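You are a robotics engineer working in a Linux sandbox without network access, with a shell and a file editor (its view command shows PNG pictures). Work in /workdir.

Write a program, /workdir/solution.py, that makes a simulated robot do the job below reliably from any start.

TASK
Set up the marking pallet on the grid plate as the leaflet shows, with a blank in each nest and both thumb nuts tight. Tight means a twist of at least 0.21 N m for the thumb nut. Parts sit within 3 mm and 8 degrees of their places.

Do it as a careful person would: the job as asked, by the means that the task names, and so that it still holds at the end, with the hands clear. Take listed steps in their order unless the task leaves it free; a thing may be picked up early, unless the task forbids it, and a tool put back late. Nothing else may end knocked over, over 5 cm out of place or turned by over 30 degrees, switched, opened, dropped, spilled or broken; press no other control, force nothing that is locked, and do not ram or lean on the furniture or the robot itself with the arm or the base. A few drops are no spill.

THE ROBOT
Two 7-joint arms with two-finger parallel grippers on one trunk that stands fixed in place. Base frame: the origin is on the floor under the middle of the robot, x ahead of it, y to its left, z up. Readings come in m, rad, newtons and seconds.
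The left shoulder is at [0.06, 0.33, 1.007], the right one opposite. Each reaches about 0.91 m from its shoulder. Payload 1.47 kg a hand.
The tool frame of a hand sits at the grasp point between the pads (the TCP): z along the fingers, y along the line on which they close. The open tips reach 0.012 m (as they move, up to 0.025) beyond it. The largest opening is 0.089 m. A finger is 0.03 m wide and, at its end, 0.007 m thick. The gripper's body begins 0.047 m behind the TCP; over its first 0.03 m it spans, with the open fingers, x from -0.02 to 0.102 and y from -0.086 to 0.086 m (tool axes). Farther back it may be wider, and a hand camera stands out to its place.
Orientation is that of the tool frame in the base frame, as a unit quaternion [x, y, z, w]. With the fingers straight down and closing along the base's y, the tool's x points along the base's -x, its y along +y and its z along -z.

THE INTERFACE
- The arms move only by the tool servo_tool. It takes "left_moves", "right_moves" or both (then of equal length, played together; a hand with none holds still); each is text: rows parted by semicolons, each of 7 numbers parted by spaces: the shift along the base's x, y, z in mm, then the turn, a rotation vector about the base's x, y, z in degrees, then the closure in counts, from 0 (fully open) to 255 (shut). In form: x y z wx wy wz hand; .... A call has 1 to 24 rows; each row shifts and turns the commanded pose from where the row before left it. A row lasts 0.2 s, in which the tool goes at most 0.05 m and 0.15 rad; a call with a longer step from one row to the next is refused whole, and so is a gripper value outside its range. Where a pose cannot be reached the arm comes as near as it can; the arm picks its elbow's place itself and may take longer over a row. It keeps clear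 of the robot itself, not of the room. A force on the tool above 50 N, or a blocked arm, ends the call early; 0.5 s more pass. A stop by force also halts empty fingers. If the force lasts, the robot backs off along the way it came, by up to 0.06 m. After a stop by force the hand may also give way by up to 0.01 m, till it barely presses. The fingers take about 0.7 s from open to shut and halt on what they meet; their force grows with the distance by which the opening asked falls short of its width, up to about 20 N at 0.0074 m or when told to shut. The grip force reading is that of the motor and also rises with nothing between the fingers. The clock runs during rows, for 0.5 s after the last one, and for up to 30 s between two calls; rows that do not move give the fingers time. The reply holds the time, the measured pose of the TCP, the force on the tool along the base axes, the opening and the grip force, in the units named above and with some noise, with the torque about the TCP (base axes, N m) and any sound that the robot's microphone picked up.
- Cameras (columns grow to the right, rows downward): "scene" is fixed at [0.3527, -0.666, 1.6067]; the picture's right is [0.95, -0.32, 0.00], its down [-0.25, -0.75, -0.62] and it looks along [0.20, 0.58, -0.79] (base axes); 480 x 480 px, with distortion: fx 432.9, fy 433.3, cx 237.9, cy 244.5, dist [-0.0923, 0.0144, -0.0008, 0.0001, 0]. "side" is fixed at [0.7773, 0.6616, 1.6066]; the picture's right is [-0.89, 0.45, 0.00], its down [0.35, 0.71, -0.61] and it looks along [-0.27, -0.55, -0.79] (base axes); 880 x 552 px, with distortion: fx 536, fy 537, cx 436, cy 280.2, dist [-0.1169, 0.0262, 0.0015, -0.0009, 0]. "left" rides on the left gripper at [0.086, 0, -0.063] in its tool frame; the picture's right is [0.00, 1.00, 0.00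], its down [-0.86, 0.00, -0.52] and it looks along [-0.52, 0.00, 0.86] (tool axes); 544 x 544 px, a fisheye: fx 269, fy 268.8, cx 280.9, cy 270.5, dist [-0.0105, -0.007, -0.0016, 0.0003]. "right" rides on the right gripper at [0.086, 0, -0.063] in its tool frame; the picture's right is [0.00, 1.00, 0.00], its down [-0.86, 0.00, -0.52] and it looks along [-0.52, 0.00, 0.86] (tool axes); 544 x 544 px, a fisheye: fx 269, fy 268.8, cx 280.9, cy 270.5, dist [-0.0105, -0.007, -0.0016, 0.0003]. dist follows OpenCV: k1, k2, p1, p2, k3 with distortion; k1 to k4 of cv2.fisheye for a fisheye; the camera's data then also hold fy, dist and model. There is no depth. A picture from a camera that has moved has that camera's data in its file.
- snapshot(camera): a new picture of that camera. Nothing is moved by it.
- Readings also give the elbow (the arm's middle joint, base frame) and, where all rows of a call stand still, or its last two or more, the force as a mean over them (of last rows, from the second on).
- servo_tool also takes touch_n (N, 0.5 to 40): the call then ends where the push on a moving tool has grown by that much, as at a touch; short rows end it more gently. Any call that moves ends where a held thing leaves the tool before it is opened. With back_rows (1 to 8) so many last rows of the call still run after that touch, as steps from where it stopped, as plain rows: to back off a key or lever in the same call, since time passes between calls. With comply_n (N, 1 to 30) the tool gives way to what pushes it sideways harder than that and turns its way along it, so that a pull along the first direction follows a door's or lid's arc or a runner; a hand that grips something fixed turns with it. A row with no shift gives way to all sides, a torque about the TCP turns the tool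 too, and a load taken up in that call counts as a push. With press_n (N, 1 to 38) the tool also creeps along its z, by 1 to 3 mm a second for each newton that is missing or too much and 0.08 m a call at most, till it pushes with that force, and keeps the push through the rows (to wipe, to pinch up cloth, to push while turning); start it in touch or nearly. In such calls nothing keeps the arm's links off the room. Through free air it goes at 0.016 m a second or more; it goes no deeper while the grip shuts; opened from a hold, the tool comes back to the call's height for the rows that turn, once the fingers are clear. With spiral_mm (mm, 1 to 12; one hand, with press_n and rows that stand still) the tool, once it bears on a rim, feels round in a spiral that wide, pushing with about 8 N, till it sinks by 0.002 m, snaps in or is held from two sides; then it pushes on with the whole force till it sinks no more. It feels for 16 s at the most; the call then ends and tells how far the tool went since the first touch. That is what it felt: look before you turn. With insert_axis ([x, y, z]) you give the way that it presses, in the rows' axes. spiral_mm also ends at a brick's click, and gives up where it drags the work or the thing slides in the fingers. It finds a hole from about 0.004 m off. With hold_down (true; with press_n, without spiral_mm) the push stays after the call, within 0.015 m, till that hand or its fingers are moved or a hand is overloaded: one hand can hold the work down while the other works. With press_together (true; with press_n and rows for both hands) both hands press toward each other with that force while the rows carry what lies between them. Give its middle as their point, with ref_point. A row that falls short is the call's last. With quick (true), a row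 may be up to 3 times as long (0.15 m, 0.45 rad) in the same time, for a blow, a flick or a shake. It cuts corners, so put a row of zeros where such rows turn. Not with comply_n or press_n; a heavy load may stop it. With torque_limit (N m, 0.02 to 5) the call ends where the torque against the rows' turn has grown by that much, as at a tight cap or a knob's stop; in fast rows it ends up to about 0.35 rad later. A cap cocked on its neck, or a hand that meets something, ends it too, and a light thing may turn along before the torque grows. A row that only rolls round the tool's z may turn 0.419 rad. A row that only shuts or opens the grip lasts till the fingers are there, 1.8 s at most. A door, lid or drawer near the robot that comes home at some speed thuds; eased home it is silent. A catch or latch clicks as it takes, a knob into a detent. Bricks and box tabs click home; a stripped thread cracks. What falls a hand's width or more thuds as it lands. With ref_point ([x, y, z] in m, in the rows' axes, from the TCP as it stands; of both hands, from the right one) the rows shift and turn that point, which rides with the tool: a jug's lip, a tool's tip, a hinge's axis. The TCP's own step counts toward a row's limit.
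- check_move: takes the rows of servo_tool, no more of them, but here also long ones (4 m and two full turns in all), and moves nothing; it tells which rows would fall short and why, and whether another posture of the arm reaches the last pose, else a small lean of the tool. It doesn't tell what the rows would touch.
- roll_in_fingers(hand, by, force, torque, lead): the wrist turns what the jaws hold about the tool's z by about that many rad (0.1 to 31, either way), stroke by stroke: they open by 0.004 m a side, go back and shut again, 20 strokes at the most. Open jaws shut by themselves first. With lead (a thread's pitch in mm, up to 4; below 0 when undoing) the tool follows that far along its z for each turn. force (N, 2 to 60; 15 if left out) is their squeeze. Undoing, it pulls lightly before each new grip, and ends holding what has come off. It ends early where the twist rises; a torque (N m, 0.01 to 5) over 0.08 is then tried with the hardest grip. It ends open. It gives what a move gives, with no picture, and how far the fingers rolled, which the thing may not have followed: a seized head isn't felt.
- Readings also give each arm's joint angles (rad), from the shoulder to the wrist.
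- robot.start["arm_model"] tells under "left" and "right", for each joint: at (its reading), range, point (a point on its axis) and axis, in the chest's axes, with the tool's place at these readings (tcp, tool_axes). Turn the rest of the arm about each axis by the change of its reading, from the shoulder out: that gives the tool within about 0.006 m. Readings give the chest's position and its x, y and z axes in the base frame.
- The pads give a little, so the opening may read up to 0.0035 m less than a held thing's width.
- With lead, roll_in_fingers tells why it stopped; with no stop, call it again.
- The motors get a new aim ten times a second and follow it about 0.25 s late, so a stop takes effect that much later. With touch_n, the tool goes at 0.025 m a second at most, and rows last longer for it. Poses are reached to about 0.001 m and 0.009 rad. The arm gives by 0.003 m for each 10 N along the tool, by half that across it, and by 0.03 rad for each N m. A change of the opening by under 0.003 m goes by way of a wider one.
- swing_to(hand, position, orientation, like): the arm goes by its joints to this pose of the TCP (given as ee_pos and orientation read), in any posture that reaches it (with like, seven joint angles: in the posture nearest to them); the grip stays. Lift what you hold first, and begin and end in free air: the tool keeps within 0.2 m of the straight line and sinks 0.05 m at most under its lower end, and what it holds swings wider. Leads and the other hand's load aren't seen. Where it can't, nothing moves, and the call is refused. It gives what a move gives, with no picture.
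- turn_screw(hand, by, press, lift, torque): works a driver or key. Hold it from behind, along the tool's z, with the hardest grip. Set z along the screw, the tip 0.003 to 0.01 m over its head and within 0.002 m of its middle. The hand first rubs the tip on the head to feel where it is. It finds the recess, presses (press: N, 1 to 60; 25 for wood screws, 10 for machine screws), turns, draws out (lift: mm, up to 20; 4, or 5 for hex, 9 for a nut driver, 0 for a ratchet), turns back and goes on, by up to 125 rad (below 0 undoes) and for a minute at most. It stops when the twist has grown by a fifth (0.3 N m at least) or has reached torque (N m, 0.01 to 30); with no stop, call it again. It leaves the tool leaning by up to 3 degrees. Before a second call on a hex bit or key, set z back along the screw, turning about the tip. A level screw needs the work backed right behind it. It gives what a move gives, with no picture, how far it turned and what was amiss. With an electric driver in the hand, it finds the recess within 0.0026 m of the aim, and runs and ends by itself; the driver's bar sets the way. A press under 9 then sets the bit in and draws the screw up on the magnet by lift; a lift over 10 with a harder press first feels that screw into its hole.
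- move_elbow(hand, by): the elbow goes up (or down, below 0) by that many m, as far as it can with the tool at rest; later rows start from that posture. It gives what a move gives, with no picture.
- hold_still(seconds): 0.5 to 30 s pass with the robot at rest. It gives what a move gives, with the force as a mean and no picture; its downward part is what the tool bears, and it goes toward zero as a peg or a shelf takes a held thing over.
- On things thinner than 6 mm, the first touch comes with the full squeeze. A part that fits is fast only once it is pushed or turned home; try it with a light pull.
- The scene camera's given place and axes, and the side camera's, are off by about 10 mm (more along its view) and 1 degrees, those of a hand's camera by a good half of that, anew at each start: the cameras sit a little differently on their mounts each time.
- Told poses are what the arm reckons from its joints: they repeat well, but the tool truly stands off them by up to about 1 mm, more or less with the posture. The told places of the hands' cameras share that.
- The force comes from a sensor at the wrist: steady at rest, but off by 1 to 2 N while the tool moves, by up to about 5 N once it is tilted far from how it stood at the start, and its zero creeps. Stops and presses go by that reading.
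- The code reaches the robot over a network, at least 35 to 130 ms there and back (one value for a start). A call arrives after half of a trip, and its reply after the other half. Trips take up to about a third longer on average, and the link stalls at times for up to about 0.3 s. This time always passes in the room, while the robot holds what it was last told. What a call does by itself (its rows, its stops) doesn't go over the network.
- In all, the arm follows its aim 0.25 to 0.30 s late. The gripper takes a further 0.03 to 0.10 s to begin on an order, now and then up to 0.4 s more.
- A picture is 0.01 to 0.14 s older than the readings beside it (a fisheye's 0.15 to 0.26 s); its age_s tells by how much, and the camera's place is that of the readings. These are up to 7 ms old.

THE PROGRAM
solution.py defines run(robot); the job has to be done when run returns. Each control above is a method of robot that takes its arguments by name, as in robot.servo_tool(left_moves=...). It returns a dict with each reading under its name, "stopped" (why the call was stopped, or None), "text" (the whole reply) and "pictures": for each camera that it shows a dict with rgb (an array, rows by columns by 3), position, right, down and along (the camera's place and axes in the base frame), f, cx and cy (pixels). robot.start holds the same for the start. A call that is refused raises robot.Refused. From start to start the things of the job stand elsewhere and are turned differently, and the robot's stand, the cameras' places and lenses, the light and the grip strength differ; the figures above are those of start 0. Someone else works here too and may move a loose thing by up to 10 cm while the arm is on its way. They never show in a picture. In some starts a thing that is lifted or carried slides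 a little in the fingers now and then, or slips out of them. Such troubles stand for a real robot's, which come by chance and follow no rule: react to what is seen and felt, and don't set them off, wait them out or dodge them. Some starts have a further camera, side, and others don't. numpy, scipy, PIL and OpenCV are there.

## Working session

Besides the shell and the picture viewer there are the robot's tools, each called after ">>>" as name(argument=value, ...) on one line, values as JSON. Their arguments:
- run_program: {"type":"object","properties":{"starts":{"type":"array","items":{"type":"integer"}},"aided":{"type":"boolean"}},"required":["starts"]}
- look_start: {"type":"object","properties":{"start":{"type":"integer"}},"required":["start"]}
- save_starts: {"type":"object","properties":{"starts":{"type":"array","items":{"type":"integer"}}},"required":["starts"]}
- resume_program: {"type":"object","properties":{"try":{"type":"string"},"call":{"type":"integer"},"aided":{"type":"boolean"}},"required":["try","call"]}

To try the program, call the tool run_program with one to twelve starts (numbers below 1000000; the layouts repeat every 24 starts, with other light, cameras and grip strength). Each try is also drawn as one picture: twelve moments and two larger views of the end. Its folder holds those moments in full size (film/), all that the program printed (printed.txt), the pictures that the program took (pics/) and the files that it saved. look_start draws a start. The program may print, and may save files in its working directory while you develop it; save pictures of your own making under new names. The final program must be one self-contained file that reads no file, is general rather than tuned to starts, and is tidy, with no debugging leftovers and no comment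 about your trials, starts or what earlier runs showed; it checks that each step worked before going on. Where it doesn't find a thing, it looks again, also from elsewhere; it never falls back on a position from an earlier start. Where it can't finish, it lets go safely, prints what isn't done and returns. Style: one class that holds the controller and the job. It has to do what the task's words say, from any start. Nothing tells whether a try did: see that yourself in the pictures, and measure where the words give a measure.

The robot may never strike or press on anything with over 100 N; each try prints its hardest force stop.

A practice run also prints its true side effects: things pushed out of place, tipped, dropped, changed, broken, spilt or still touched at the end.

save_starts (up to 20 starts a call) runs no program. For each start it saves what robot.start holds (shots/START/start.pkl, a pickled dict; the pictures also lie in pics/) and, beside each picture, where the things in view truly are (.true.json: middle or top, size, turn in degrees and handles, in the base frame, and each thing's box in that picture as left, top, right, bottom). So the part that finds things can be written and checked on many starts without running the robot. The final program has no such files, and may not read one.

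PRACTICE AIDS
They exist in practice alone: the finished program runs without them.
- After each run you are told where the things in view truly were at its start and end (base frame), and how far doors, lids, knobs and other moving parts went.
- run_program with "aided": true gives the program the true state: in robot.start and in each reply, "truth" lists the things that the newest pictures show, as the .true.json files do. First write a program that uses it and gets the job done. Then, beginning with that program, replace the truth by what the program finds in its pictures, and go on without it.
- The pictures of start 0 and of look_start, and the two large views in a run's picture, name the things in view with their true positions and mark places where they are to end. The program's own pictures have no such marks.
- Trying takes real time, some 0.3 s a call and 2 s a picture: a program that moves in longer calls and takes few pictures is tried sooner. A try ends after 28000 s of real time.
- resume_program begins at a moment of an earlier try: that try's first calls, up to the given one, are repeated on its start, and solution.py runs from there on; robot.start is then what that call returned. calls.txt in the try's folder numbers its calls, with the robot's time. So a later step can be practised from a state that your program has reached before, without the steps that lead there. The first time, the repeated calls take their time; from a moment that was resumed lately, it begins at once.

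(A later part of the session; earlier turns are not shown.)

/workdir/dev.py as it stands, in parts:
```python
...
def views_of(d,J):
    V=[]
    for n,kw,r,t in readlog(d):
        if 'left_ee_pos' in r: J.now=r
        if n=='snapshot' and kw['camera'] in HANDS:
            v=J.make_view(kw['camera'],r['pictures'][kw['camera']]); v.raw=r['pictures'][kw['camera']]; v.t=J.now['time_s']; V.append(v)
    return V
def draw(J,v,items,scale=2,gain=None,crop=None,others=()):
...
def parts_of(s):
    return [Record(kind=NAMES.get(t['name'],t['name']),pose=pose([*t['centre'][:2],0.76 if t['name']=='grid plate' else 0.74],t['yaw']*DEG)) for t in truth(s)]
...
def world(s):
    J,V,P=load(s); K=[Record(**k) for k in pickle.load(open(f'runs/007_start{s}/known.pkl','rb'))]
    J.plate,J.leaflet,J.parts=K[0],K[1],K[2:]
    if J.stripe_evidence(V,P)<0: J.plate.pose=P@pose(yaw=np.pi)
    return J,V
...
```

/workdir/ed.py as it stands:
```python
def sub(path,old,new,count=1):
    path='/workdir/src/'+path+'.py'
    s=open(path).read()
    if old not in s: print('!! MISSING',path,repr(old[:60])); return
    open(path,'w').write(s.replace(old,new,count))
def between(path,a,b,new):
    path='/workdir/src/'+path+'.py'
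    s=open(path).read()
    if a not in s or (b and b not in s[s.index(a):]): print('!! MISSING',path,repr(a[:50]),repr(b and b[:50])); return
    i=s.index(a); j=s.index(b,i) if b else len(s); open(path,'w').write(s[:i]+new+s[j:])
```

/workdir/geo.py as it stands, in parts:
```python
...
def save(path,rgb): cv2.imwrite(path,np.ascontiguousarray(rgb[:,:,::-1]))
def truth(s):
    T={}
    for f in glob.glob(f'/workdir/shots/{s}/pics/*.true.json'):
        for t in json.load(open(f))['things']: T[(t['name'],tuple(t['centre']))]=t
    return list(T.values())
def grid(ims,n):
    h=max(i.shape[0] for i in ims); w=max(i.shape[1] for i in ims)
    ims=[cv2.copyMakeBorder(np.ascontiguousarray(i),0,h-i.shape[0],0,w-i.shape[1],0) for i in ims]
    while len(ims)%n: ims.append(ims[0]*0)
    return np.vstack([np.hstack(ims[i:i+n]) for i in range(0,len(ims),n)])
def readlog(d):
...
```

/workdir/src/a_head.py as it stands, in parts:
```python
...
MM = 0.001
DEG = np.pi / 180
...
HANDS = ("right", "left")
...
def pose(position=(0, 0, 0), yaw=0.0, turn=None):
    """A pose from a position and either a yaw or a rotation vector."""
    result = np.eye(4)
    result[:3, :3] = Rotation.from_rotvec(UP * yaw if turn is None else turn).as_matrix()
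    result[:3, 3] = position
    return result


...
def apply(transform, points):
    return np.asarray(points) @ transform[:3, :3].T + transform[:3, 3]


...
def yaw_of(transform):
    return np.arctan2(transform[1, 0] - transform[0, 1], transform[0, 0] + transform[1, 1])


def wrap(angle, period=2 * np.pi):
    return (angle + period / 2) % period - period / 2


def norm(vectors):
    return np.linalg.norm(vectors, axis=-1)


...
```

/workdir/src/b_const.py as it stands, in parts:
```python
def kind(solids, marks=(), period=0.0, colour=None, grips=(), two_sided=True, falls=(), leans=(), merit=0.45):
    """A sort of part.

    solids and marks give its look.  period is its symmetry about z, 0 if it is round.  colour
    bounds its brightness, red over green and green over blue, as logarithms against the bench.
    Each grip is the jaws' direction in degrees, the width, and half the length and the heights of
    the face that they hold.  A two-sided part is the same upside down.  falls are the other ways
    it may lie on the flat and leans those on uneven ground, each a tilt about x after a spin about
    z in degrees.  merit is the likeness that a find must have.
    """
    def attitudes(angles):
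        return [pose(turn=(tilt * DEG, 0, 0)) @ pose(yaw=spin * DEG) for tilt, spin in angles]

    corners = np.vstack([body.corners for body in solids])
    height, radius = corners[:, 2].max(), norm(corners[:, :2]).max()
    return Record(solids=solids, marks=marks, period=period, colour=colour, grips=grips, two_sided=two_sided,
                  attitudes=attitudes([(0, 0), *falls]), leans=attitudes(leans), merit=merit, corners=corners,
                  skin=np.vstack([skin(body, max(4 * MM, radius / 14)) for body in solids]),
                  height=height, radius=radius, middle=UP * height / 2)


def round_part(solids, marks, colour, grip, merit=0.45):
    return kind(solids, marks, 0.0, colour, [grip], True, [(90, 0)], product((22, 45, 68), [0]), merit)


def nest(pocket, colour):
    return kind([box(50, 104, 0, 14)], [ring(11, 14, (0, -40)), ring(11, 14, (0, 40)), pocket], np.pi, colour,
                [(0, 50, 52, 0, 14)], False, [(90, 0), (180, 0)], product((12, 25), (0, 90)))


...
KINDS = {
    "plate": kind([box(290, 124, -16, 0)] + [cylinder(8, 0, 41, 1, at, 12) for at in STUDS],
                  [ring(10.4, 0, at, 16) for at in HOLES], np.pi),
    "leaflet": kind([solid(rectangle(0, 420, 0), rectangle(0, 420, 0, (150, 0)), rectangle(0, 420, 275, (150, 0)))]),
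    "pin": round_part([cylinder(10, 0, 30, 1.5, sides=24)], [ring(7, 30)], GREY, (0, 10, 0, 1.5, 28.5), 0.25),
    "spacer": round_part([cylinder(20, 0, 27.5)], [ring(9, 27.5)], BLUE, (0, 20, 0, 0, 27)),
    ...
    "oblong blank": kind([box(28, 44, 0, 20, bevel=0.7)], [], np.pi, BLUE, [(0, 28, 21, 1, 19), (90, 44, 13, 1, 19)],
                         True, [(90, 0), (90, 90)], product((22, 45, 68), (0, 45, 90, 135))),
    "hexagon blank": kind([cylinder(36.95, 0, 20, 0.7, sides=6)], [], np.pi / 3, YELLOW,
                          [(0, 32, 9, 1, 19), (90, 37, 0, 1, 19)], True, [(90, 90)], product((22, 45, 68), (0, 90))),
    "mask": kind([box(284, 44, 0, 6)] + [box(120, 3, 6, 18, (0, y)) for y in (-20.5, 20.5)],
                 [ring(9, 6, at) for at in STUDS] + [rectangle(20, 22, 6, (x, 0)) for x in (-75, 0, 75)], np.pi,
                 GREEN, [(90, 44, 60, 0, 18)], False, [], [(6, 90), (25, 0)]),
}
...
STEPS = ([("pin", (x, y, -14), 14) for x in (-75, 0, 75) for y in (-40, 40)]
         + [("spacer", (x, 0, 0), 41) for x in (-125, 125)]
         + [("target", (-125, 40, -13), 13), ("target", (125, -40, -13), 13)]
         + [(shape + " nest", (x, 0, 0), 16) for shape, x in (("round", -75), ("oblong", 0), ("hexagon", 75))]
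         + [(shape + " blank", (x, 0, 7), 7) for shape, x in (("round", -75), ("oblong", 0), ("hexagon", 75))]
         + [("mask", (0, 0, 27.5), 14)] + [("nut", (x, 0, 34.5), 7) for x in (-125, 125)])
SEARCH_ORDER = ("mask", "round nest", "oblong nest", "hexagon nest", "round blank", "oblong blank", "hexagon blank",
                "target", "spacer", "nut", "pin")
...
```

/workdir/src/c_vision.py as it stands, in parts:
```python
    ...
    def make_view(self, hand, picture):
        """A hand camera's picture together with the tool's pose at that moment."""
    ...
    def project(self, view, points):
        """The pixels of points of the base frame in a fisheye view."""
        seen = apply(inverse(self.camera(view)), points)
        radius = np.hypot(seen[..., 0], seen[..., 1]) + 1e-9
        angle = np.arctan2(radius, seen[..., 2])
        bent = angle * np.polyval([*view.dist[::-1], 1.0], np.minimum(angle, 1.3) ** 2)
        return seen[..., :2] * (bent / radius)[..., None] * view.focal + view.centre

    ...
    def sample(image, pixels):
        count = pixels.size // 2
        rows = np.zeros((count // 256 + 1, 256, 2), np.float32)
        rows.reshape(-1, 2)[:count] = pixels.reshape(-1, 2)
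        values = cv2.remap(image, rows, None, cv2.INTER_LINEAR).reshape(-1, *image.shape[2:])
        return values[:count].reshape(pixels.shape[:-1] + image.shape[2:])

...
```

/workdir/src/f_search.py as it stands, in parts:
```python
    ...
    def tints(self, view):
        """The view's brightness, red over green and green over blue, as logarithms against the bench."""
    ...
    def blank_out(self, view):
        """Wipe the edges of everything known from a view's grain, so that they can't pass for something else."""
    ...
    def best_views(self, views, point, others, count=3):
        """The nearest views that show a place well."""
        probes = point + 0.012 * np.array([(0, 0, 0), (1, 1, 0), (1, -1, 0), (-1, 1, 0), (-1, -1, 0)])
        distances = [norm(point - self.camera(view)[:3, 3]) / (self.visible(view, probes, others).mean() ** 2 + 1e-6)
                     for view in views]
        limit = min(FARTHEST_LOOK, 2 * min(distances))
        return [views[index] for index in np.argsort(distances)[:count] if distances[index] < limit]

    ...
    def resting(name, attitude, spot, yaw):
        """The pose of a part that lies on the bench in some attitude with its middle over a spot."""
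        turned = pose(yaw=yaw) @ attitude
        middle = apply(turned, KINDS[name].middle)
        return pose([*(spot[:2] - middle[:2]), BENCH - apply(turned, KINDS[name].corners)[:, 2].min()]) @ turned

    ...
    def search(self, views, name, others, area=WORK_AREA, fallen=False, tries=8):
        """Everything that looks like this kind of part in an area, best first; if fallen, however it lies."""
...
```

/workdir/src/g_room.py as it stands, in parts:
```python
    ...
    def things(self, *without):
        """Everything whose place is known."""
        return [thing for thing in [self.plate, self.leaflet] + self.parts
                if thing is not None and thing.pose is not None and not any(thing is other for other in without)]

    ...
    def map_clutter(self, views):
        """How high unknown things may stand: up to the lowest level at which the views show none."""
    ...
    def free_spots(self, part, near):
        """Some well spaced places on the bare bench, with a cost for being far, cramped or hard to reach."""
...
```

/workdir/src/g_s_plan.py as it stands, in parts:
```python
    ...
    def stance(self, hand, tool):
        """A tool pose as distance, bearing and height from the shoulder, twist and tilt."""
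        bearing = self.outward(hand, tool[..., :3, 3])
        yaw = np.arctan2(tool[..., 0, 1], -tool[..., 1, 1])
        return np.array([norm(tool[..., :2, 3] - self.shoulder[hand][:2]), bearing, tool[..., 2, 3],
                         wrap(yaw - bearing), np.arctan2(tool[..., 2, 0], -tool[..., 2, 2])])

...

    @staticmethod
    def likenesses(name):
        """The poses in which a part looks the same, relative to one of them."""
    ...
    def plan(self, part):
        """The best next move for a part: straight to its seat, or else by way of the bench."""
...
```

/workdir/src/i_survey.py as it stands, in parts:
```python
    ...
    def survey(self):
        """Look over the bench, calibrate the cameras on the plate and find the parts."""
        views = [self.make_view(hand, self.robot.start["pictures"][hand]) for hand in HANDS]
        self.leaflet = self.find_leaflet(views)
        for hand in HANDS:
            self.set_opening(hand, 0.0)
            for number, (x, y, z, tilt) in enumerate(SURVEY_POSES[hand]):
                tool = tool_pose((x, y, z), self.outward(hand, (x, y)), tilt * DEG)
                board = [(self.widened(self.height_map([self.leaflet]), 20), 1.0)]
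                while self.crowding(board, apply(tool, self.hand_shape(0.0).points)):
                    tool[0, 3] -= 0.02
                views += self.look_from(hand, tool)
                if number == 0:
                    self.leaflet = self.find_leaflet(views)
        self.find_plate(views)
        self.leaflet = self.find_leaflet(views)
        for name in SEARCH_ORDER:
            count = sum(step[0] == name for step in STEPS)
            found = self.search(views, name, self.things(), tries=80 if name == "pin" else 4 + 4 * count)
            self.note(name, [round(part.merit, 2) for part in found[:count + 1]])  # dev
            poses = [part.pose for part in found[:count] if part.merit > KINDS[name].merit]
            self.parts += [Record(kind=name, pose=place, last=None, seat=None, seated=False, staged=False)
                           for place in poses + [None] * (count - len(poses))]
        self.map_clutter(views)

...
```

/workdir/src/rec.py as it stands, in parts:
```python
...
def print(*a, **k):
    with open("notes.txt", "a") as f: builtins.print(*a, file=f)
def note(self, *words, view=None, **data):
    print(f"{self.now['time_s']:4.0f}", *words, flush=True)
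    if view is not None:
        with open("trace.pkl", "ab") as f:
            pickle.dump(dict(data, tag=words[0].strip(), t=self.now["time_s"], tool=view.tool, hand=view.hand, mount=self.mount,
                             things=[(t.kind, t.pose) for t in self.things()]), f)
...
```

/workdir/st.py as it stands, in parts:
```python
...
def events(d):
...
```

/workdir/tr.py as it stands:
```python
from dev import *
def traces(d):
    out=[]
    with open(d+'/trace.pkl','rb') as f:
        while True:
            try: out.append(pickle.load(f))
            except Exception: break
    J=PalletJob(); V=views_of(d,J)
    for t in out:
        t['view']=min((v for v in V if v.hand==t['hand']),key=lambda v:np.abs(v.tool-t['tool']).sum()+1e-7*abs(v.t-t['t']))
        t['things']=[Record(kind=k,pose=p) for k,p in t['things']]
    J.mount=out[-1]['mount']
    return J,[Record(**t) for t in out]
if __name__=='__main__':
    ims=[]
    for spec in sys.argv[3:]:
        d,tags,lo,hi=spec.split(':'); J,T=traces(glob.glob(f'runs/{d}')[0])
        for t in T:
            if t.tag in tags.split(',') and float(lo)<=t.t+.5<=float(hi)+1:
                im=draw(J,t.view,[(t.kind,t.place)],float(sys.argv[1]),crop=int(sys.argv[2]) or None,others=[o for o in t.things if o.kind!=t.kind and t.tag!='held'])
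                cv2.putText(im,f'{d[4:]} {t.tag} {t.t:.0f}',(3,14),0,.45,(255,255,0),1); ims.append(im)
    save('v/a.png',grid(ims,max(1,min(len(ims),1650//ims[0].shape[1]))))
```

```bash
cd /workdir && for d in runs/017*; do echo ${d#*start} $(grep -E "^ *[0-9]+ (pin|nut|spacer|target|[a-z]* nest) \[" $d/notes.txt | cut -c6- | sed 's/np.float64//g; s/[()]//g; s/, / /g' | tr '\n' ' '); done; python - <<'E'
from st import *
import collections
E=[e for d in sorted(glob.glob('runs/017*')) for e in events(d)]
by=collections.defaultdict(list)
for e in E:
    if 'see' in e: by[e['kind']].append(e['see'][-1])
for k,v in by.items(): print(k,np.percentile(v,[0,10,50]).round(2),end='; ')
E
cat t9.py | head -30
```

```text
12 round nest [0.8 0.25] oblong nest [0.72 0.12] hexagon nest [0.79 0.21] target [0.7 0.65 0.12] spacer [0.86 0.83 0.13] nut [0.85 0.82 0.18] pin [0.49 0.46 0.46 0.46 0.44 0.25 0.25]
14 round nest [0.79 0.29] oblong nest [0.77 0.22] hexagon nest [0.58 0.32] target [0.7 0.69 0.09] spacer [0.85 0.83 0.14] nut [0.86 0.85 0.25] pin [0.55 0.53 0.5 0.5 0.49 0.47 0.2]
16 round nest [0.77 0.15] oblong nest [0.79 0.2] hexagon nest [0.7 0.3] target [0.72 0.64 0.14] spacer [0.86 0.83 0.13] nut [0.85 0.81 0.2] pin [0.48 0.46 0.46 0.43 0.42 0.4 0.2]
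17 round nest [0.85 0.34] oblong nest [0.73 0.09] hexagon nest [0.79 0.27] target [0.7 0.68 0.16] spacer [0.79 0.79 0.14] nut [0.84 0.82 0.15] pin [0.51 0.5 0.47 0.45 0.41 0.39 0.24]
18 round nest [0.8 0.29] oblong nest [0.73 0.13] hexagon nest [0.78 0.26] target [0.68 0.61 0.13] spacer [0.8 0.8 0.1] nut [0.83 0.78 0.19] pin [0.52 0.5 0.49 0.45 0.44 0.42 0.32]
2 round nest [0.83 0.25] oblong nest [0.79 0.2] hexagon nest [0.91 0.25] target [0.69 0.23 0.16] spacer [0.81 0.78 0.15] nut [0.83 0.8 0.18] pin [0.47 0.46 0.45 0.45 0.45 0.36 0.24]
20 round nest [0.8 0.15] oblong nest [0.75 0.13] hexagon nest [0.83 0.26] target [0.68 0.68 0.12] spacer [0.85 0.75 0.09] nut [0.82 0.76 0.21] pin [0.51 0.51 0.47 0.41 0.39 0.39 0.18]
21 round nest [0.77 0.21] oblong nest [0.76 0.14] hexagon nest [0.84 0.3] target [0.72 0.71 0.12] spacer [0.81 0.73] nut [0.83 0.8 0.19] pin [0.48 0.47 0.46 0.44 0.36 0.33 0.23]
23 round nest [0.83 0.19] oblong nest [0.79 0.14] hexagon nest [0.77 0.18] target [0.67 0.67 0.12] spacer [0.84 0.78 0.12] nut [0.84 0.83 0.22] pin [0.46 0.46 0.42 0.41 0.3 0.26 0.19]
4 round nest [0.83 0.38] oblong nest [0.71 0.26] hexagon nest [0.81 0.31] target [0.75 0.71 0.09] spacer [0.85 0.8 0.14] nut [0.86 0.81 0.17] pin [0.53 0.52 0.51 0.51 0.48 0.46 0.23]
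6 round nest [0.81 0.19] oblong nest [0.75 0.13] hexagon nest [0.83 0.35] target [0.7 0.67 0.15] spacer [0.85 0.83 0.09] nut [0.83 0.8 0.24] pin [0.53 0.48 0.43 0.38 0.36 0.35 0.27]
9 round nest [0.82 0.13] oblong nest [0.8 0.14] hexagon nest [0.74 0.36] target [0.71 0.67 0.11] spacer [0.85 0.83 0.07] nut [0.84 0.81 0.16] pin [0.48 0.46 0.44 0.43 0.41 0.33 0.24]
pin [0.06 0.18 0.34]; spacer [0.69 0.72 0.76]; target [0.72 0.74 0.74]; round nest [0.92 0.92 0.93]; oblong nest [0.87 0.87 0.88]; hexagon nest [0.59 0.6  0.63]; round blank [0.84 0.85 0.85]; oblong blank [0.77 0.78 0.81]; hexagon blank [0.69 0.73 0.78]; mask [0.49 0.57 0.7 ]; nut [0.42 0.48 0.56]; from dev import *
import time
CNT={'mask':1,'round nest':1,'oblong nest':1,'hexagon nest':1,'round blank':1,'oblong blank':1,'hexagon blank':1,'target':2,'spacer':2,'nut':2,'pin':6}
for s in map(int,sys.argv[1:]):
    J,V,P=load(s); T=parts_of(s); t=time.time()
    B=J.find_leaflet(V[16:]+[V[0],V[4]]); out=f'{s} B{B.pose[:2,3]} {time.time()-t:.0f}s '
    known=[Record(kind='plate',pose=P),B]
    for n,c in CNT.items():
        F=J.search(V,n,known,tries=80 if n=='pin' else 3+4*c); out+=f'| {n[0]+n.split()[-1][:2]} '
        for f in F[:c+1]:
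            d=min([norm(f.pose[:2,3]-q.pose[:2,3]) for q in T if q.kind==n]+[9])
            out+=f'{f.merit*100:.0f}'+('' if d<.0025 else '?' if d==9 else f'({d*1000:.0f})' if d<.02 else 'x')+' '
        known+=F[:c]
    print(out,f'{time.time()-t:.0f}s'); pickle.dump([vars(k) for k in known],open(f'runs/007_start{s}/known.pkl','wb'))
```

```bash
cd /workdir && python - <<'E'
from tr import *
for s in (2,21):
    print(s,[(t['name'][:8],t['centre'],t.get('size')) for t in truth(s) if t['name'] in('camera target','locating pin')])
    J,T=traces(f'runs/017_start{s}'); print([(x.kind,(x.pose[:2,3]/MM).round()) for x in T[0].things if x.kind in('pin','target')])
J,T=traces('runs/017_start2'); V=views_of('runs/017_start2',J)
save('v/a.png',grid([draw(J,v,[(x.kind,x.pose) for x in T[0].things if x.kind in('pin','target')],1.5) for v in V[2:4]],2))
E
grep -c . runs/017_start2/notes.txt; grep -E "target" runs/017_start2/notes.txt | head -5 | cut -c1-160
```

```text
2 [('locating', [0.762, -0.023, 0.755], [0.01, 0.01, 0.03]), ('locating', [0.575, -0.272, 0.755], [0.01, 0.01, 0.03]), ('locating', [0.588, -0.2, 0.755], [0.01, 0.01, 0.03]), ('locating', [0.83, -0.227, 0.755], [0.01, 0.01, 0.03]), ('locating', [0.564, -0.085, 0.755], [0.01, 0.01, 0.03]), ('locating', [0.684, -0.153, 0.755], [0.01, 0.01, 0.03]), ('camera t', [0.565, -0.223, 0.753], [0.02, 0.02, 0.027]), ('camera t', [0.553, -0.135, 0.753], [0.02, 0.02, 0.027])]
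[('pin', array([762., -23.])), ('pin', array([566., -84.])), ('pin', array([ 685., -152.])), ('pin', array([ 588., -200.])), ('pin', array([ 575., -271.])), ('pin', array([ 830., -226.])), ('target', array([ 553., -135.]))]
21 [('locating', [0.45, -0.134, 0.755], [0.01, 0.01, 0.03]), ('locating', [0.607, -0.14, 0.755], [0.01, 0.01, 0.03]), ('locating', [0.586, -0.387, 0.755], [0.01, 0.01, 0.03]), ('locating', [0.538, -0.333, 0.755], [0.01, 0.01, 0.03]), ('locating', [0.73, -0.263, 0.755], [0.01, 0.01, 0.03]), ('locating', [0.51, -0.089, 0.755], [0.01, 0.01, 0.03]), ('camera t', [0.664, -0.24, 0.753], [0.02, 0.02, 0.027]), ('camera t', [0.612, -0.274, 0.753], [0.02, 0.02, 0.027])]
[('pin', array([510., -88.])), ('pin', array([ 606., -139.])), ('pin', array([ 450., -134.])), ('pin', array([ 730., -264.])), ('pin', array([ 538., -332.])), ('pin', array([ 586., -387.])), ('target', array([ 664., -240.])), ('target', array([ 612., -274.]))]
61
  80 target [0.69, 0.23, 0.16]
```

View /workdir/v/a.png

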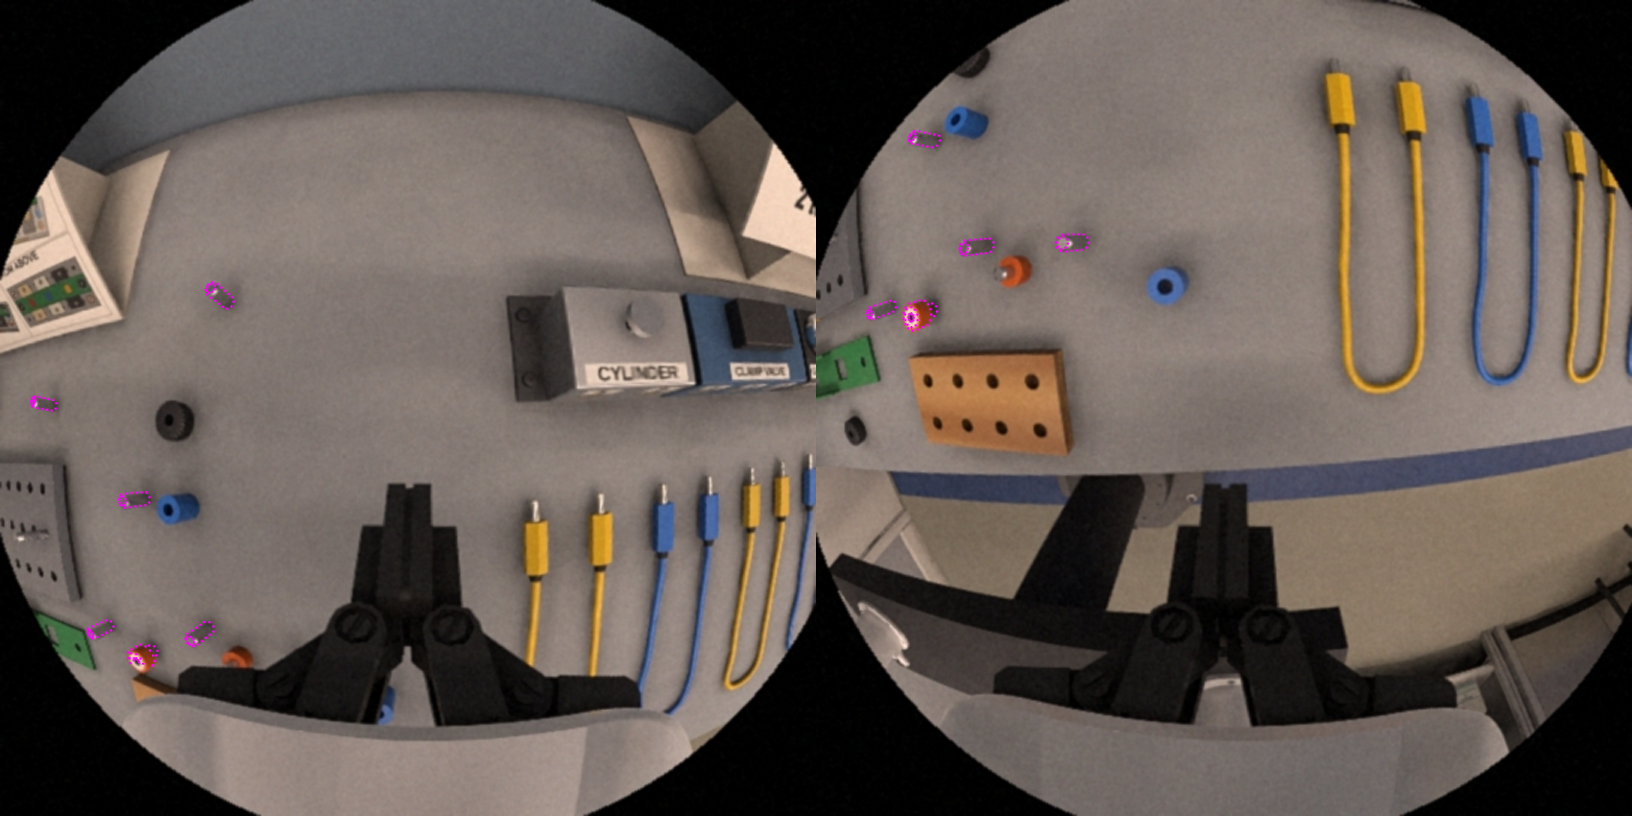

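```bash
cd /workdir; for d in runs/017*; do echo ${d#*start} $(grep -E "^ *[0-9]+ (mask|[a-z]* blank) \[" $d/notes.txt | cut -c6- | sed 's/np.float64//g; s/[()]//g; s/, / /g' | tr '\n' ' '); done; python -c "
from geo import *
print([t for t in truth(2) if 'target' in t['name']])"; (python t9.py 0 1 3 5 7 8 > /tmp/a.txt & python t9.py 10 11 13 15 19 22 > /tmp/b.txt; wait; cat /tmp/a.txt /tmp/b.txt)
```

```text
12 mask [0.61] round blank [0.9] oblong blank [0.85 0.34] hexagon blank [0.83 0.23]
14 mask [0.46] round blank [0.84] oblong blank [0.83 0.37] hexagon blank [0.79 0.25]
16 mask [0.67] round blank [0.9] oblong blank [0.82 0.22] hexagon blank [0.82 0.23]
17 mask [0.73] round blank [0.9] oblong blank [0.89 0.32] hexagon blank [0.82 0.25]
18 mask [0.71] round blank [0.89] oblong blank [0.85 0.34] hexagon blank [0.84 0.31]
2 mask [0.73] round blank [0.85] oblong blank [0.83 0.36] hexagon blank [0.88 0.23]
20 mask [0.66] round blank [0.89] oblong blank [0.86 0.16] hexagon blank [0.84 0.29]
21 mask [0.72] round blank [0.89] oblong blank [0.86 0.23] hexagon blank [0.75 0.29]
23 mask [0.72] round blank [0.89] oblong blank [0.85 0.36] hexagon blank [0.82 0.27]
4 mask [0.7] round blank [0.89] oblong blank [0.82 0.34] hexagon blank [0.82 0.32]
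6 mask [0.7] round blank [0.88] oblong blank [0.83 0.23] hexagon blank [0.77 0.37]
9 mask [0.58] round blank [0.9] oblong blank [0.87 0.23] hexagon blank [0.81 0.24]
[{'name': 'camera target', 'centre': [0.565, -0.223, 0.753], 'size': [0.02, 0.02, 0.027], 'yaw': 113.0, 'tilt': 180, 'foot_top_z': [0.74, 0.767], 'box': [89, 262, 101, 275]}, {'name': 'camera target', 'centre': [0.553, -0.135, 0.753], 'size': [0.02, 0.02, 0.027], 'yaw': -28.0, 'tilt': 0, 'foot_top_z': [0.74, 0.767], 'box': [119, 256, 133, 270]}]
0 B[ 0.88 -0.06] 2s | mma 71 | rne 74 17x | one 64 16x | hne 68 27x | rbl 88 | obl 83 22x | hbl 81 33x | tta 69 61(3) 13x | ssp 81? 71? | nnu 77? 75? 20? | ppi 51(3) 48(3) 45 40 33 33 15x  24s
1 B[0.83 0.15] 3s | mma 70 | rne 82 27x | one 88 27x | hne 81 25x | rbl 90 | obl 86 40x | hbl 82 25x | tta 68 67 12x | ssp 87? 83? 16? | nnu 87? 72? 27? | ppi 48 45 43 42 40 36 21x  22s
3 B[0.68 0.09] 1s | mma 72 | rne 76 22x | one 77 15x | hne 61 20x | rbl 86 | obl 84 34x | hbl 82 20x | tta 68 61 12x | ssp 84? 80? 13? | nnu 83? 79? 12? | ppi 47 41 40 39 37 32 18x  22s
5 B[0.83 0.05] 2s | mma 69 | rne 84 18x | one 83 10x | hne 72 33x | rbl 89 | obl 84 25x | hbl 81 20x | tta 68 63 12x | ssp 85? 84? 11? | nnu 82? 76? 20? | ppi 45 45 42 41 32 31 20x  23s
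7 B[0.81 0.09] 1s | mma 76 | rne 76 22x | one 78 25x | hne 62 26x | rbl 89 | obl 86 33x | hbl 83 18x | tta 70 67 10x | ssp 82? 79? 14? | nnu 88? 82? 19? | ppi 49 49 47 43 40 31 18x  22s
8 B[0.81 0.  ] 3s | mma 72 | rne 78 15x | one 66 19x | hne 78 30x | rbl 88 | obl 83 20x | hbl 80 22x | tta 68 66 14x | ssp 82? 76? 7? | nnu 82? 82? 17? | ppi 46 45 44 43 30 30 21(9)  23s
10 B[0.83 0.18] 3s | mma 72 | rne 77 32x | one 80 16x | hne 68 35x | rbl 91 | obl 85 34x | hbl 81 29x | tta 75 70 11x | ssp 81? 76? 16? | nnu 85? 83? 19? | ppi 50 46 45 45 40 36 21(10)  27s
11 B[0.84 0.05] 2s | mma 62 | rne 80 35x | one 80 11x | hne 87 24x | rbl 90 | obl 83 37x | hbl 84 18x | tta 71 67 10x | ssp 85? 84? 13? | nnu 85? 82? 22? | ppi 49 48 46 35 32 30 19x  24s
13 B[ 0.84 -0.06] 2s | mma 73 | rne 78 19x | one 77 15x | hne 82 23x | rbl 85 | obl 85 15x | hbl 83 20x | tta 73 70 12x | ssp 82? 81? 11? | nnu 82? 82? 21? | ppi 49 46 44 42 41 40 16x  23s
15 B[0.82 0.05] 2s | mma 72 | rne 84 16x | one 78 16x | hne 80 27x | rbl 92 | obl 88 26x | hbl 81 32x | tta 71 64 10x | ssp 83? 77? | nnu 86? 73? 20? | ppi 54 48 46 45 44 43 20x  23s
19 B[0.77 0.2 ] 2s | mma 75 | rne 80 26x | one 75 21x | hne 90 24x | rbl 93 | obl 85 41x | hbl 84 26x | tta 71 68 17x | ssp 86? 79? 17? | nnu 85? 84? 21? | ppi 56 50 47 46 40 40 27x  23s
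22 B[0.86 0.12] 2s | mma 72 | rne 76 27x | one 67 15x | hne 72 27x | rbl 90 | obl 85 33x | hbl 81 18x | tta 70 64 14x | ssp 83? 81? 10? | nnu 84? 82? 22? | ppi 52 49 45 44 41 40 18x  22s
```

```bash
cd /workdir && python - <<'E'
from geo import *
import collections
for s in list(range(26))+[48,1003]:
    T=truth(s); c=collections.Counter(t['name'] for t in T)
    odd=[(t['name'],t.get('tilt')) for t in T if t.get('tilt',0) not in (0,None) and t['name'] not in('leaflet',)]
    print(s,odd,'pins',c['locating pin'],'targets',c['camera target'])
print(sorted(set(t['name'] for s in range(24) for t in truth(s))))
E
```

```text
0 [] pins 6 targets 2
1 [] pins 6 targets 2
2 [('camera target', 180)] pins 6 targets 2
3 [] pins 6 targets 2
4 [] pins 6 targets 2
5 [] pins 6 targets 2
6 [] pins 6 targets 2
7 [] pins 6 targets 2
8 [] pins 6 targets 2
9 [] pins 6 targets 2
10 [] pins 6 targets 2
11 [] pins 6 targets 2
12 [] pins 6 targets 2
13 [] pins 6 targets 2
14 [] pins 6 targets 2
15 [] pins 6 targets 2
16 [] pins 6 targets 2
17 [] pins 6 targets 2
18 [] pins 6 targets 2
19 [] pins 6 targets 2
20 [] pins 6 targets 2
21 [] pins 6 targets 2
22 [] pins 6 targets 2
23 [] pins 6 targets 2
24 [] pins 6 targets 2
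25 [] pins 6 targets 2
48 [] pins 6 targets 2
1003 [] pins 6 targets 2
['camera target', 'cylinder cap', 'gland blank', 'grid plate', 'hexagon nest', 'locating pin', 'marking mask', 'oblong nest', 'round nest', 'spool cover']
```

>>> save_starts(starts=[26,50,27,28,29,30,31,32])

```text
shots/26: start.pkl, pics/000_scene.true.json, pics/000_right.true.json, pics/000_left.true.json, pics/000_side.true.json
shots/50: start.pkl, pics/000_scene.true.json, pics/000_right.true.json, pics/000_left.true.json, pics/000_side.true.json
shots/27: start.pkl, pics/000_scene.true.json, pics/000_right.true.json, pics/000_left.true.json, pics/000_side.true.json
shots/28: start.pkl, pics/000_scene.true.json, pics/000_right.true.json, pics/000_left.true.json, pics/000_side.true.json
shots/29: start.pkl, pics/000_scene.true.json, pics/000_right.true.json, pics/000_left.true.json, pics/000_side.true.json
shots/30: start.pkl, pics/000_scene.true.json, pics/000_right.true.json, pics/000_left.true.json, pics/000_side.true.json
shots/31: start.pkl, pics/000_scene.true.json, pics/000_right.true.json, pics/000_left.true.json, pics/000_side.true.json
shots/32: start.pkl, pics/000_scene.true.json, pics/000_right.true.json, pics/000_left.true.json, pics/000_side.true.json
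```

```bash
cd /workdir && python - <<'E'
from geo import *
for s in (2,26,50,27,28,29,30,31,32):
    T=truth(s); print(s,[(t['name'],t.get('tilt'),t['centre']) for t in T if t.get('tilt',0) not in (0,None)])
E
cat > t20.py <<'E'
from dev import *
import time
J,V=world(3); J.map_clutter(V); J.load=None
def chain(name,att,spot,yaw,seat,travel,n=5):
    part=Record(kind=name,pose=J.resting(name,att,np.array(spot),yaw),seat=pose(MM*np.array(seat)),travel=travel,staged=False,tumbled=False,seated=False)
    J.parts.append(part); out=[]
    for i in range(n):
        t=time.time()
        try: m=J.plan(part)
        except LookupError as e: out.append(str(e)); break
        if m is None: out.append('NONE'); break
        out.append(f"{m.hand[0]} {[int(round(J.stance(m.hand,e.tool)[4]/DEG)) for e in m.ends]} c{m.cost:.1f} up{m.ends[1].pose[2,2]:.0f} {'stage' if m.stage else 'SEAT'} {time.time()-t:.0f}s")
        if not m.stage: break
        part.pose,part.staged=m.ends[1].pose,True
    J.parts.pop(); print(name,round(att[2,2],1),spot,round(yaw,1),' | '.join(out),flush=True)
if __name__=='__main__':
    print(J.plate.pose[:2,3],J.free_spots(Record(kind='pin',seat=pose(),pose=None),np.array([.55,-.2]))[:3])
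    K=KINDS
    for yaw in (0,1.,2.):
        chain('pin',K['pin'].attitudes[1],(.5,-.33),yaw,(75,40,-14),.014)
    chain('target',K['target'].attitudes[3],(.5,-.33),0,(125,-40,-13),.013)
    chain('target',K['target'].attitudes[2],(.5,-.33),1,(125,-40,-13),.013)
    chain('spacer',K['spacer'].attitudes[1],(.5,-.33),1,(125,0,0),.041)
    chain('nut',K['nut'].attitudes[1],(.5,-.33),1,(125,0,34.5),.007)
    chain('round blank',K['round blank'].attitudes[1],(.5,-.33),1,(-75,0,7),.007)
    chain('oblong blank',K['oblong blank'].attitudes[1],(.5,-.33),1,(0,0,7),.007)
    chain('oblong blank',K['oblong blank'].attitudes[2],(.5,-.33),1,(0,0,7),.007)
    chain('hexagon blank',K['hexagon blank'].attitudes[1],(.5,-.33),1,(75,0,7),.007)
    chain('round nest',K['round nest'].attitudes[2],(.5,-.33),1,(-75,0,0),.016)
E
timeout 550 python t20.py
```

```text
2 [('camera target', 180, [0.565, -0.223, 0.753])]
26 [('camera target', 180, [0.565, -0.223, 0.753])]
50 [('camera target', 180, [0.565, -0.223, 0.753])]
27 []
28 []
29 []
30 []
31 []
32 []
[0.52 0.05] [(array([ 0.47, -0.12]), np.float64(0.2817403658185093)), (array([ 0.44, -0.07]), np.float64(0.34916185358655655)), (array([0.62, 0.19]), np.float64(0.7827298384500234))]
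pin 0.0 (0.5, -0.33) 0 r [-28, 62] c11.0 up1 stage 1s | l [0, 0] c1.5 up1 SEAT 0s
pin 0.0 (0.5, -0.33) 1.0 r [-28, 62] c11.4 up1 stage 1s | l [0, 0] c1.5 up1 SEAT 0s
pin 0.0 (0.5, -0.33) 2.0 r [-28, 62] c10.9 up1 stage 0s | l [0, 0] c1.5 up1 SEAT 0s
target -1.0 (0.5, -0.33) 0 NONE
target 0.4 (0.5, -0.33) 1 r [-28, 40] c5.0 up1 stage 0s | l [0, 0] c2.0 up1 SEAT 0s
spacer 0.0 (0.5, -0.33) 1 l [55, -35] c10.0 up1 SEAT 0s
nut 0.0 (0.5, -0.33) 1 r [-35, 55] c5.4 up1 SEAT 1s
round blank 0.0 (0.5, -0.33) 1 l [55, -35] c6.0 up-1 SEAT 0s
oblong blank 0.0 (0.5, -0.33) 1 l [55, -35] c4.7 up1 SEAT 0s
oblong blank 0.0 (0.5, -0.33) 1 r [55, -35] c6.8 up1 SEAT 0s
hexagon blank 0.0 (0.5, -0.33) 1 l [55, -35] c10.5 up-1 SEAT 0s
round nest -1.0 (0.5, -0.33) 1 l [55, -35] c6.5 up0 stage 1s | l [55, -35] c6.0 up1 SEAT 1s
```

```bash
cd /workdir && cat > t21.py <<'E'
from tr import *
for d in sorted(glob.glob('runs/'+sys.argv[1])):
    s=int(d.split('start')[1]); J,T=traces(d); TT=parts_of(s%24); out=[]
    for x in T[0].things:
        e=[(norm(x.pose[:2,3]-q.pose[:2,3]),q) for q in TT if q.kind==x.kind]
        if e:
            e,q=min(e,key=lambda a:a[0]); per=KINDS[x.kind].period
            y=wrap(yaw_of(x.pose)-yaw_of(q.pose),np.pi/6)/DEG if per else 0
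            if e>0.003 or abs(y)>2.5: out.append((x.kind,round(e/MM,1),round(y,1)))
    print(s,out)
E
python t21.py '017*'; grep -n -B1 -A6 "PICK mask" runs/017_start14/notes.txt | cut -c1-170 | head -20
```

```text
12 [('pin', np.float64(488.3), 0)]
14 [('mask', np.float64(3.1), np.float64(-0.5))]
16 []
17 []
18 [('hexagon blank', np.float64(1.4), np.float64(3.4))]
2 []
20 []
21 [('hexagon blank', np.float64(1.5), np.float64(4.5))]
23 []
4 []
6 [('hexagon blank', np.float64(0.2), np.float64(2.6))]
9 []
220- 640 == call 389
221: 640 PICK mask left tilt/twist [  0.  -76.5] cost 0.7 gap 0.016  at [477.  194.5 740. ]
222- 645   see mask [-0.7 -0.2] -0.4 merit 0.49
223- 650   shut 44.0 miss [-0.8 -0.6  0.3] grip 28.1
224- 654 PUT mask tilt/twist [  0.  -72.1] gap 0.007 joints [-0.1  0.7  0.6  1.5 -0.4  1.1 -1. ]
225- 654   held [-0.4  0.2  9.8 -2.8] doubt [0.1 0.  0.8 0.4] support 0.61 868 merit 0.53
226- 654   plate [ 0.1  0.1  0.2 -4.2] support 0.66 534
227- 660   press 1.6 [-0.2 -0.8  1.6] F [-5.5  2.7  9.3]
```

```bash
cd /workdir && python - <<'E'
from ed import *
B='b_const'
sub(B,'''False, [(90, 0), (180, 0)], product((12, 25), (0, 90)))''','''False, [], product((12, 25), (0, 90)), 0.45)''')
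sub(B,'leans=(), merit=0.45):','leans=(), merit=0.35):')
sub(B,'def round_part(solids, marks, colour, grip, merit=0.45):','def round_part(solids, marks, colour, grip, merit=0.35):')
sub(B,'product((22, 45, 68), (0, 45, 90, 135))),','product((22, 45, 68), (0, 45, 90, 135)), 0.45),')
sub(B,'''[(0, 32, 9, 1, 19), (90, 37, 0, 1, 19)], True, [(90, 90)], product((22, 45, 68), (0, 90))),''','''[(0, 32, 9, 1, 19), (90, 37, 0, 1, 19)], True, [(90, 90)],
                          product((22, 45, 68), (0, 90)), 0.42),''')
sub(B,'[(6, 90), (25, 0)]),','[(6, 90), (25, 0)], 0.28),')
sub('a_head','def wrap(','''def between(first, second, share):
    """The pose at some share of the way from one pose to another."""
    result = pose(turn=share * Rotation.from_matrix(second[:3, :3] @ first[:3, :3].T).as_rotvec()) @ first
    result[:3, 3] = first[:3, 3] + share * (second - first)[:3, 3]
    return result


def wrap(''')
sub('f_search','''    @staticmethod
    def apart(''','''    def find_parts(self, views):
        """List all the parts of the job; those that the views don't show get no pose."""
        for name in SEARCH_ORDER:
            count, found = sum(step[0] == name for step in STEPS), []
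            for fallen in (False, True):
                if len(found) < count:
                    tries = 4 + 4 * count if name != "pin" else 80
                    guesses = self.search(views, name, self.things() + found, fallen=fallen, tries=tries)
                    self.note(name, fallen, [round(float(part.merit), 2) for part in guesses[:count + 1]])  # dev
                    least = KINDS[name].merit * (1.5 if fallen else 1)
                    found += [guess for guess in guesses if guess.merit > least][:count - len(found)]
            for guess in found + [Record(pose=None, tumbled=False)] * (count - len(found)):
                self.parts.append(Record(kind=name, pose=guess.pose, tumbled=guess.tumbled, trail=[], seated=False,
                                         staged=False, regripped=False))

    @staticmethod
    def apart(''')
between('i_survey','        for name in SEARCH_ORDER:','        self.map_clutter(views)','        self.find_parts(views)\n')
E
cat > t22.py <<'E'
from tr import *
import time
def survey_views(d):
    if '007_' in d:
        s=int(d.split('start')[1]); J,V=world(s); J.parts=[]; return J,V
    J,T=traces(d); t0=float([l for l in open(d+'/notes.txt') if '== call' in l][0].split()[0])
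    V=[v for v in views_of(d,J) if v.t<t0+.6]; J.now=readlog(d)[0][2]; V=[J.make_view(h,J.now['pictures'][h]) for h in HANDS]+V
    J.plate,J.leaflet,J.parts=T[0].things[0],T[0].things[1],[]
    return J,V
if __name__=='__main__':
  for a in sys.argv[1:]:
    d=glob.glob('runs/'+a)[0]; s=int(d.split('start')[1]); J,V=survey_views(d); N=[]; J.note=lambda *a:N.append(a); t=time.time()
    J.find_parts(V); TT=parts_of(s%24); bad=[]
    for x in J.parts:
        e=[norm(x.pose[:2,3]-q.pose[:2,3]) if x.pose is not None else 9 for q in TT if q.kind==x.kind]
        if e and min(e)>.003: bad.append((x.kind,round(min(e)/MM),None if x.pose is None else (x.pose[:2,3]/MM).round().tolist()))
    print(s,f'{time.time()-t:.0f}s',[n for n in N if n[1] or n[0] in('pin','mask')],bad,flush=True)
E
(python t22.py 017_start{2,12,14,18,23,21} > /tmp/a.txt & python t22.py 017_start{4,6,9,16,17,20} > /tmp/b.txt; wait; cat /tmp/a.txt /tmp/b.txt)
```

```text
2 31s [('mask', False, [0.73]), ('target', True, [0.52, 0.4, 0.2]), ('pin', False, [0.47, 0.43, 0.39, 0.38, 0.38, 0.37, 0.24])] [('target', 9000, None)]
12 23s [('mask', False, [0.67]), ('pin', False, [0.52, 0.5, 0.45, 0.43, 0.36, 0.26, 0.2])] []
14 22s [('mask', False, [0.46]), ('pin', False, [0.55, 0.51, 0.48, 0.46, 0.46, 0.43, 0.17])] [('mask', 3, [477.0, 194.0])]
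18 32s [('mask', False, [0.71]), ('pin', False, [0.48, 0.47, 0.45, 0.45, 0.41, 0.38, 0.19])] []
23 64s [('mask', False, [0.72]), ('pin', False, [0.49, 0.48, 0.42, 0.34, 0.26, 0.24, 0.16]), ('pin', True, [0.44, 0.36, 0.34, 0.34, 0.32, 0.32, 0.32])] [('pin', 4, [586.0, -360.0])]
21 30s [('mask', False, [0.72]), ('pin', False, [0.54, 0.49, 0.46, 0.45, 0.34, 0.27, 0.2])] []
4 22s [('mask', False, [0.7]), ('pin', False, [0.57, 0.55, 0.49, 0.47, 0.46, 0.41, 0.24])] []
6 23s [('mask', False, [0.7]), ('pin', False, [0.56, 0.51, 0.45, 0.38, 0.37, 0.3, 0.22])] []
9 25s [('mask', False, [0.58]), ('pin', False, [0.45, 0.42, 0.42, 0.4, 0.38, 0.3, 0.17])] []
16 30s [('mask', False, [0.67]), ('pin', False, [0.46, 0.44, 0.43, 0.41, 0.38, 0.36, 0.15])] []
17 34s [('mask', False, [0.73]), ('pin', False, [0.51, 0.49, 0.49, 0.41, 0.38, 0.37, 0.19])] []
20 31s [('mask', False, [0.66]), ('pin', False, [0.51, 0.45, 0.43, 0.38, 0.36, 0.33, 0.14])] []
```

```bash
cd /workdir && cat > t23.py <<'E'
from t22 import *
ims=[]
J,V=survey_views('runs/017_start14'); f=J.search(V,'mask',J.things())[0]
for v in J.best_views(V,f.pose[:3,3],J.things())[:2]: ims.append(draw(J,v,[('mask',f.pose)],1.2,crop=400))
print([np.median(J.sample(J.tints(v),J.project(v,apply(f.pose,[(x,0,.006) for x in (-.11,-.1,-.04,.04,.1,.11)]))),0) for v in J.best_views(V,f.pose[:3,3],J.things())])
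J,V=survey_views('runs/017_start23'); _,T=traces('runs/017_start23'); J.parts=T[0].things[2:]
for v in V: J.blank_out(v)
F=J.search(V,'pin',J.things(),fallen=True,tries=60)
small=[]
for f in F[:8]:
    m=apply(f.pose,KINDS['pin'].middle); print(round(f.merit,2),m,f.pose[2,2].round(1),f.tumbled)
    small.append(draw(J,J.best_views(V,m,J.things())[0],[('pin',f.pose)],3,crop=200))
save('v/a.png',np.hstack([grid(ims,2),grid(small,4)]))
E
python t23.py
```

```text
[array([-0.75, -0.39,  0.33], dtype=float32), array([-0.47, -0.51,  0.39], dtype=float32), array([-0.38, -0.33,  0.3 ], dtype=float32)]
0.36 [ 0.72 -0.53  0.74] 0.0 False
0.32 [ 0.72 -0.62  0.74] 0.0 False
0.31 [0.81 0.56 0.74] 0.0 False
0.3 [ 0.71 -0.57  0.74] 0.0 False
0.3 [ 0.72 -0.48  0.74] 0.0 False
0.29 [ 0.81 -0.49  0.74] 0.0 False
0.28 [ 0.83 -0.52  0.74] 0.0 False
0.28 [ 0.88 -0.12  0.77] 0.7 True
```

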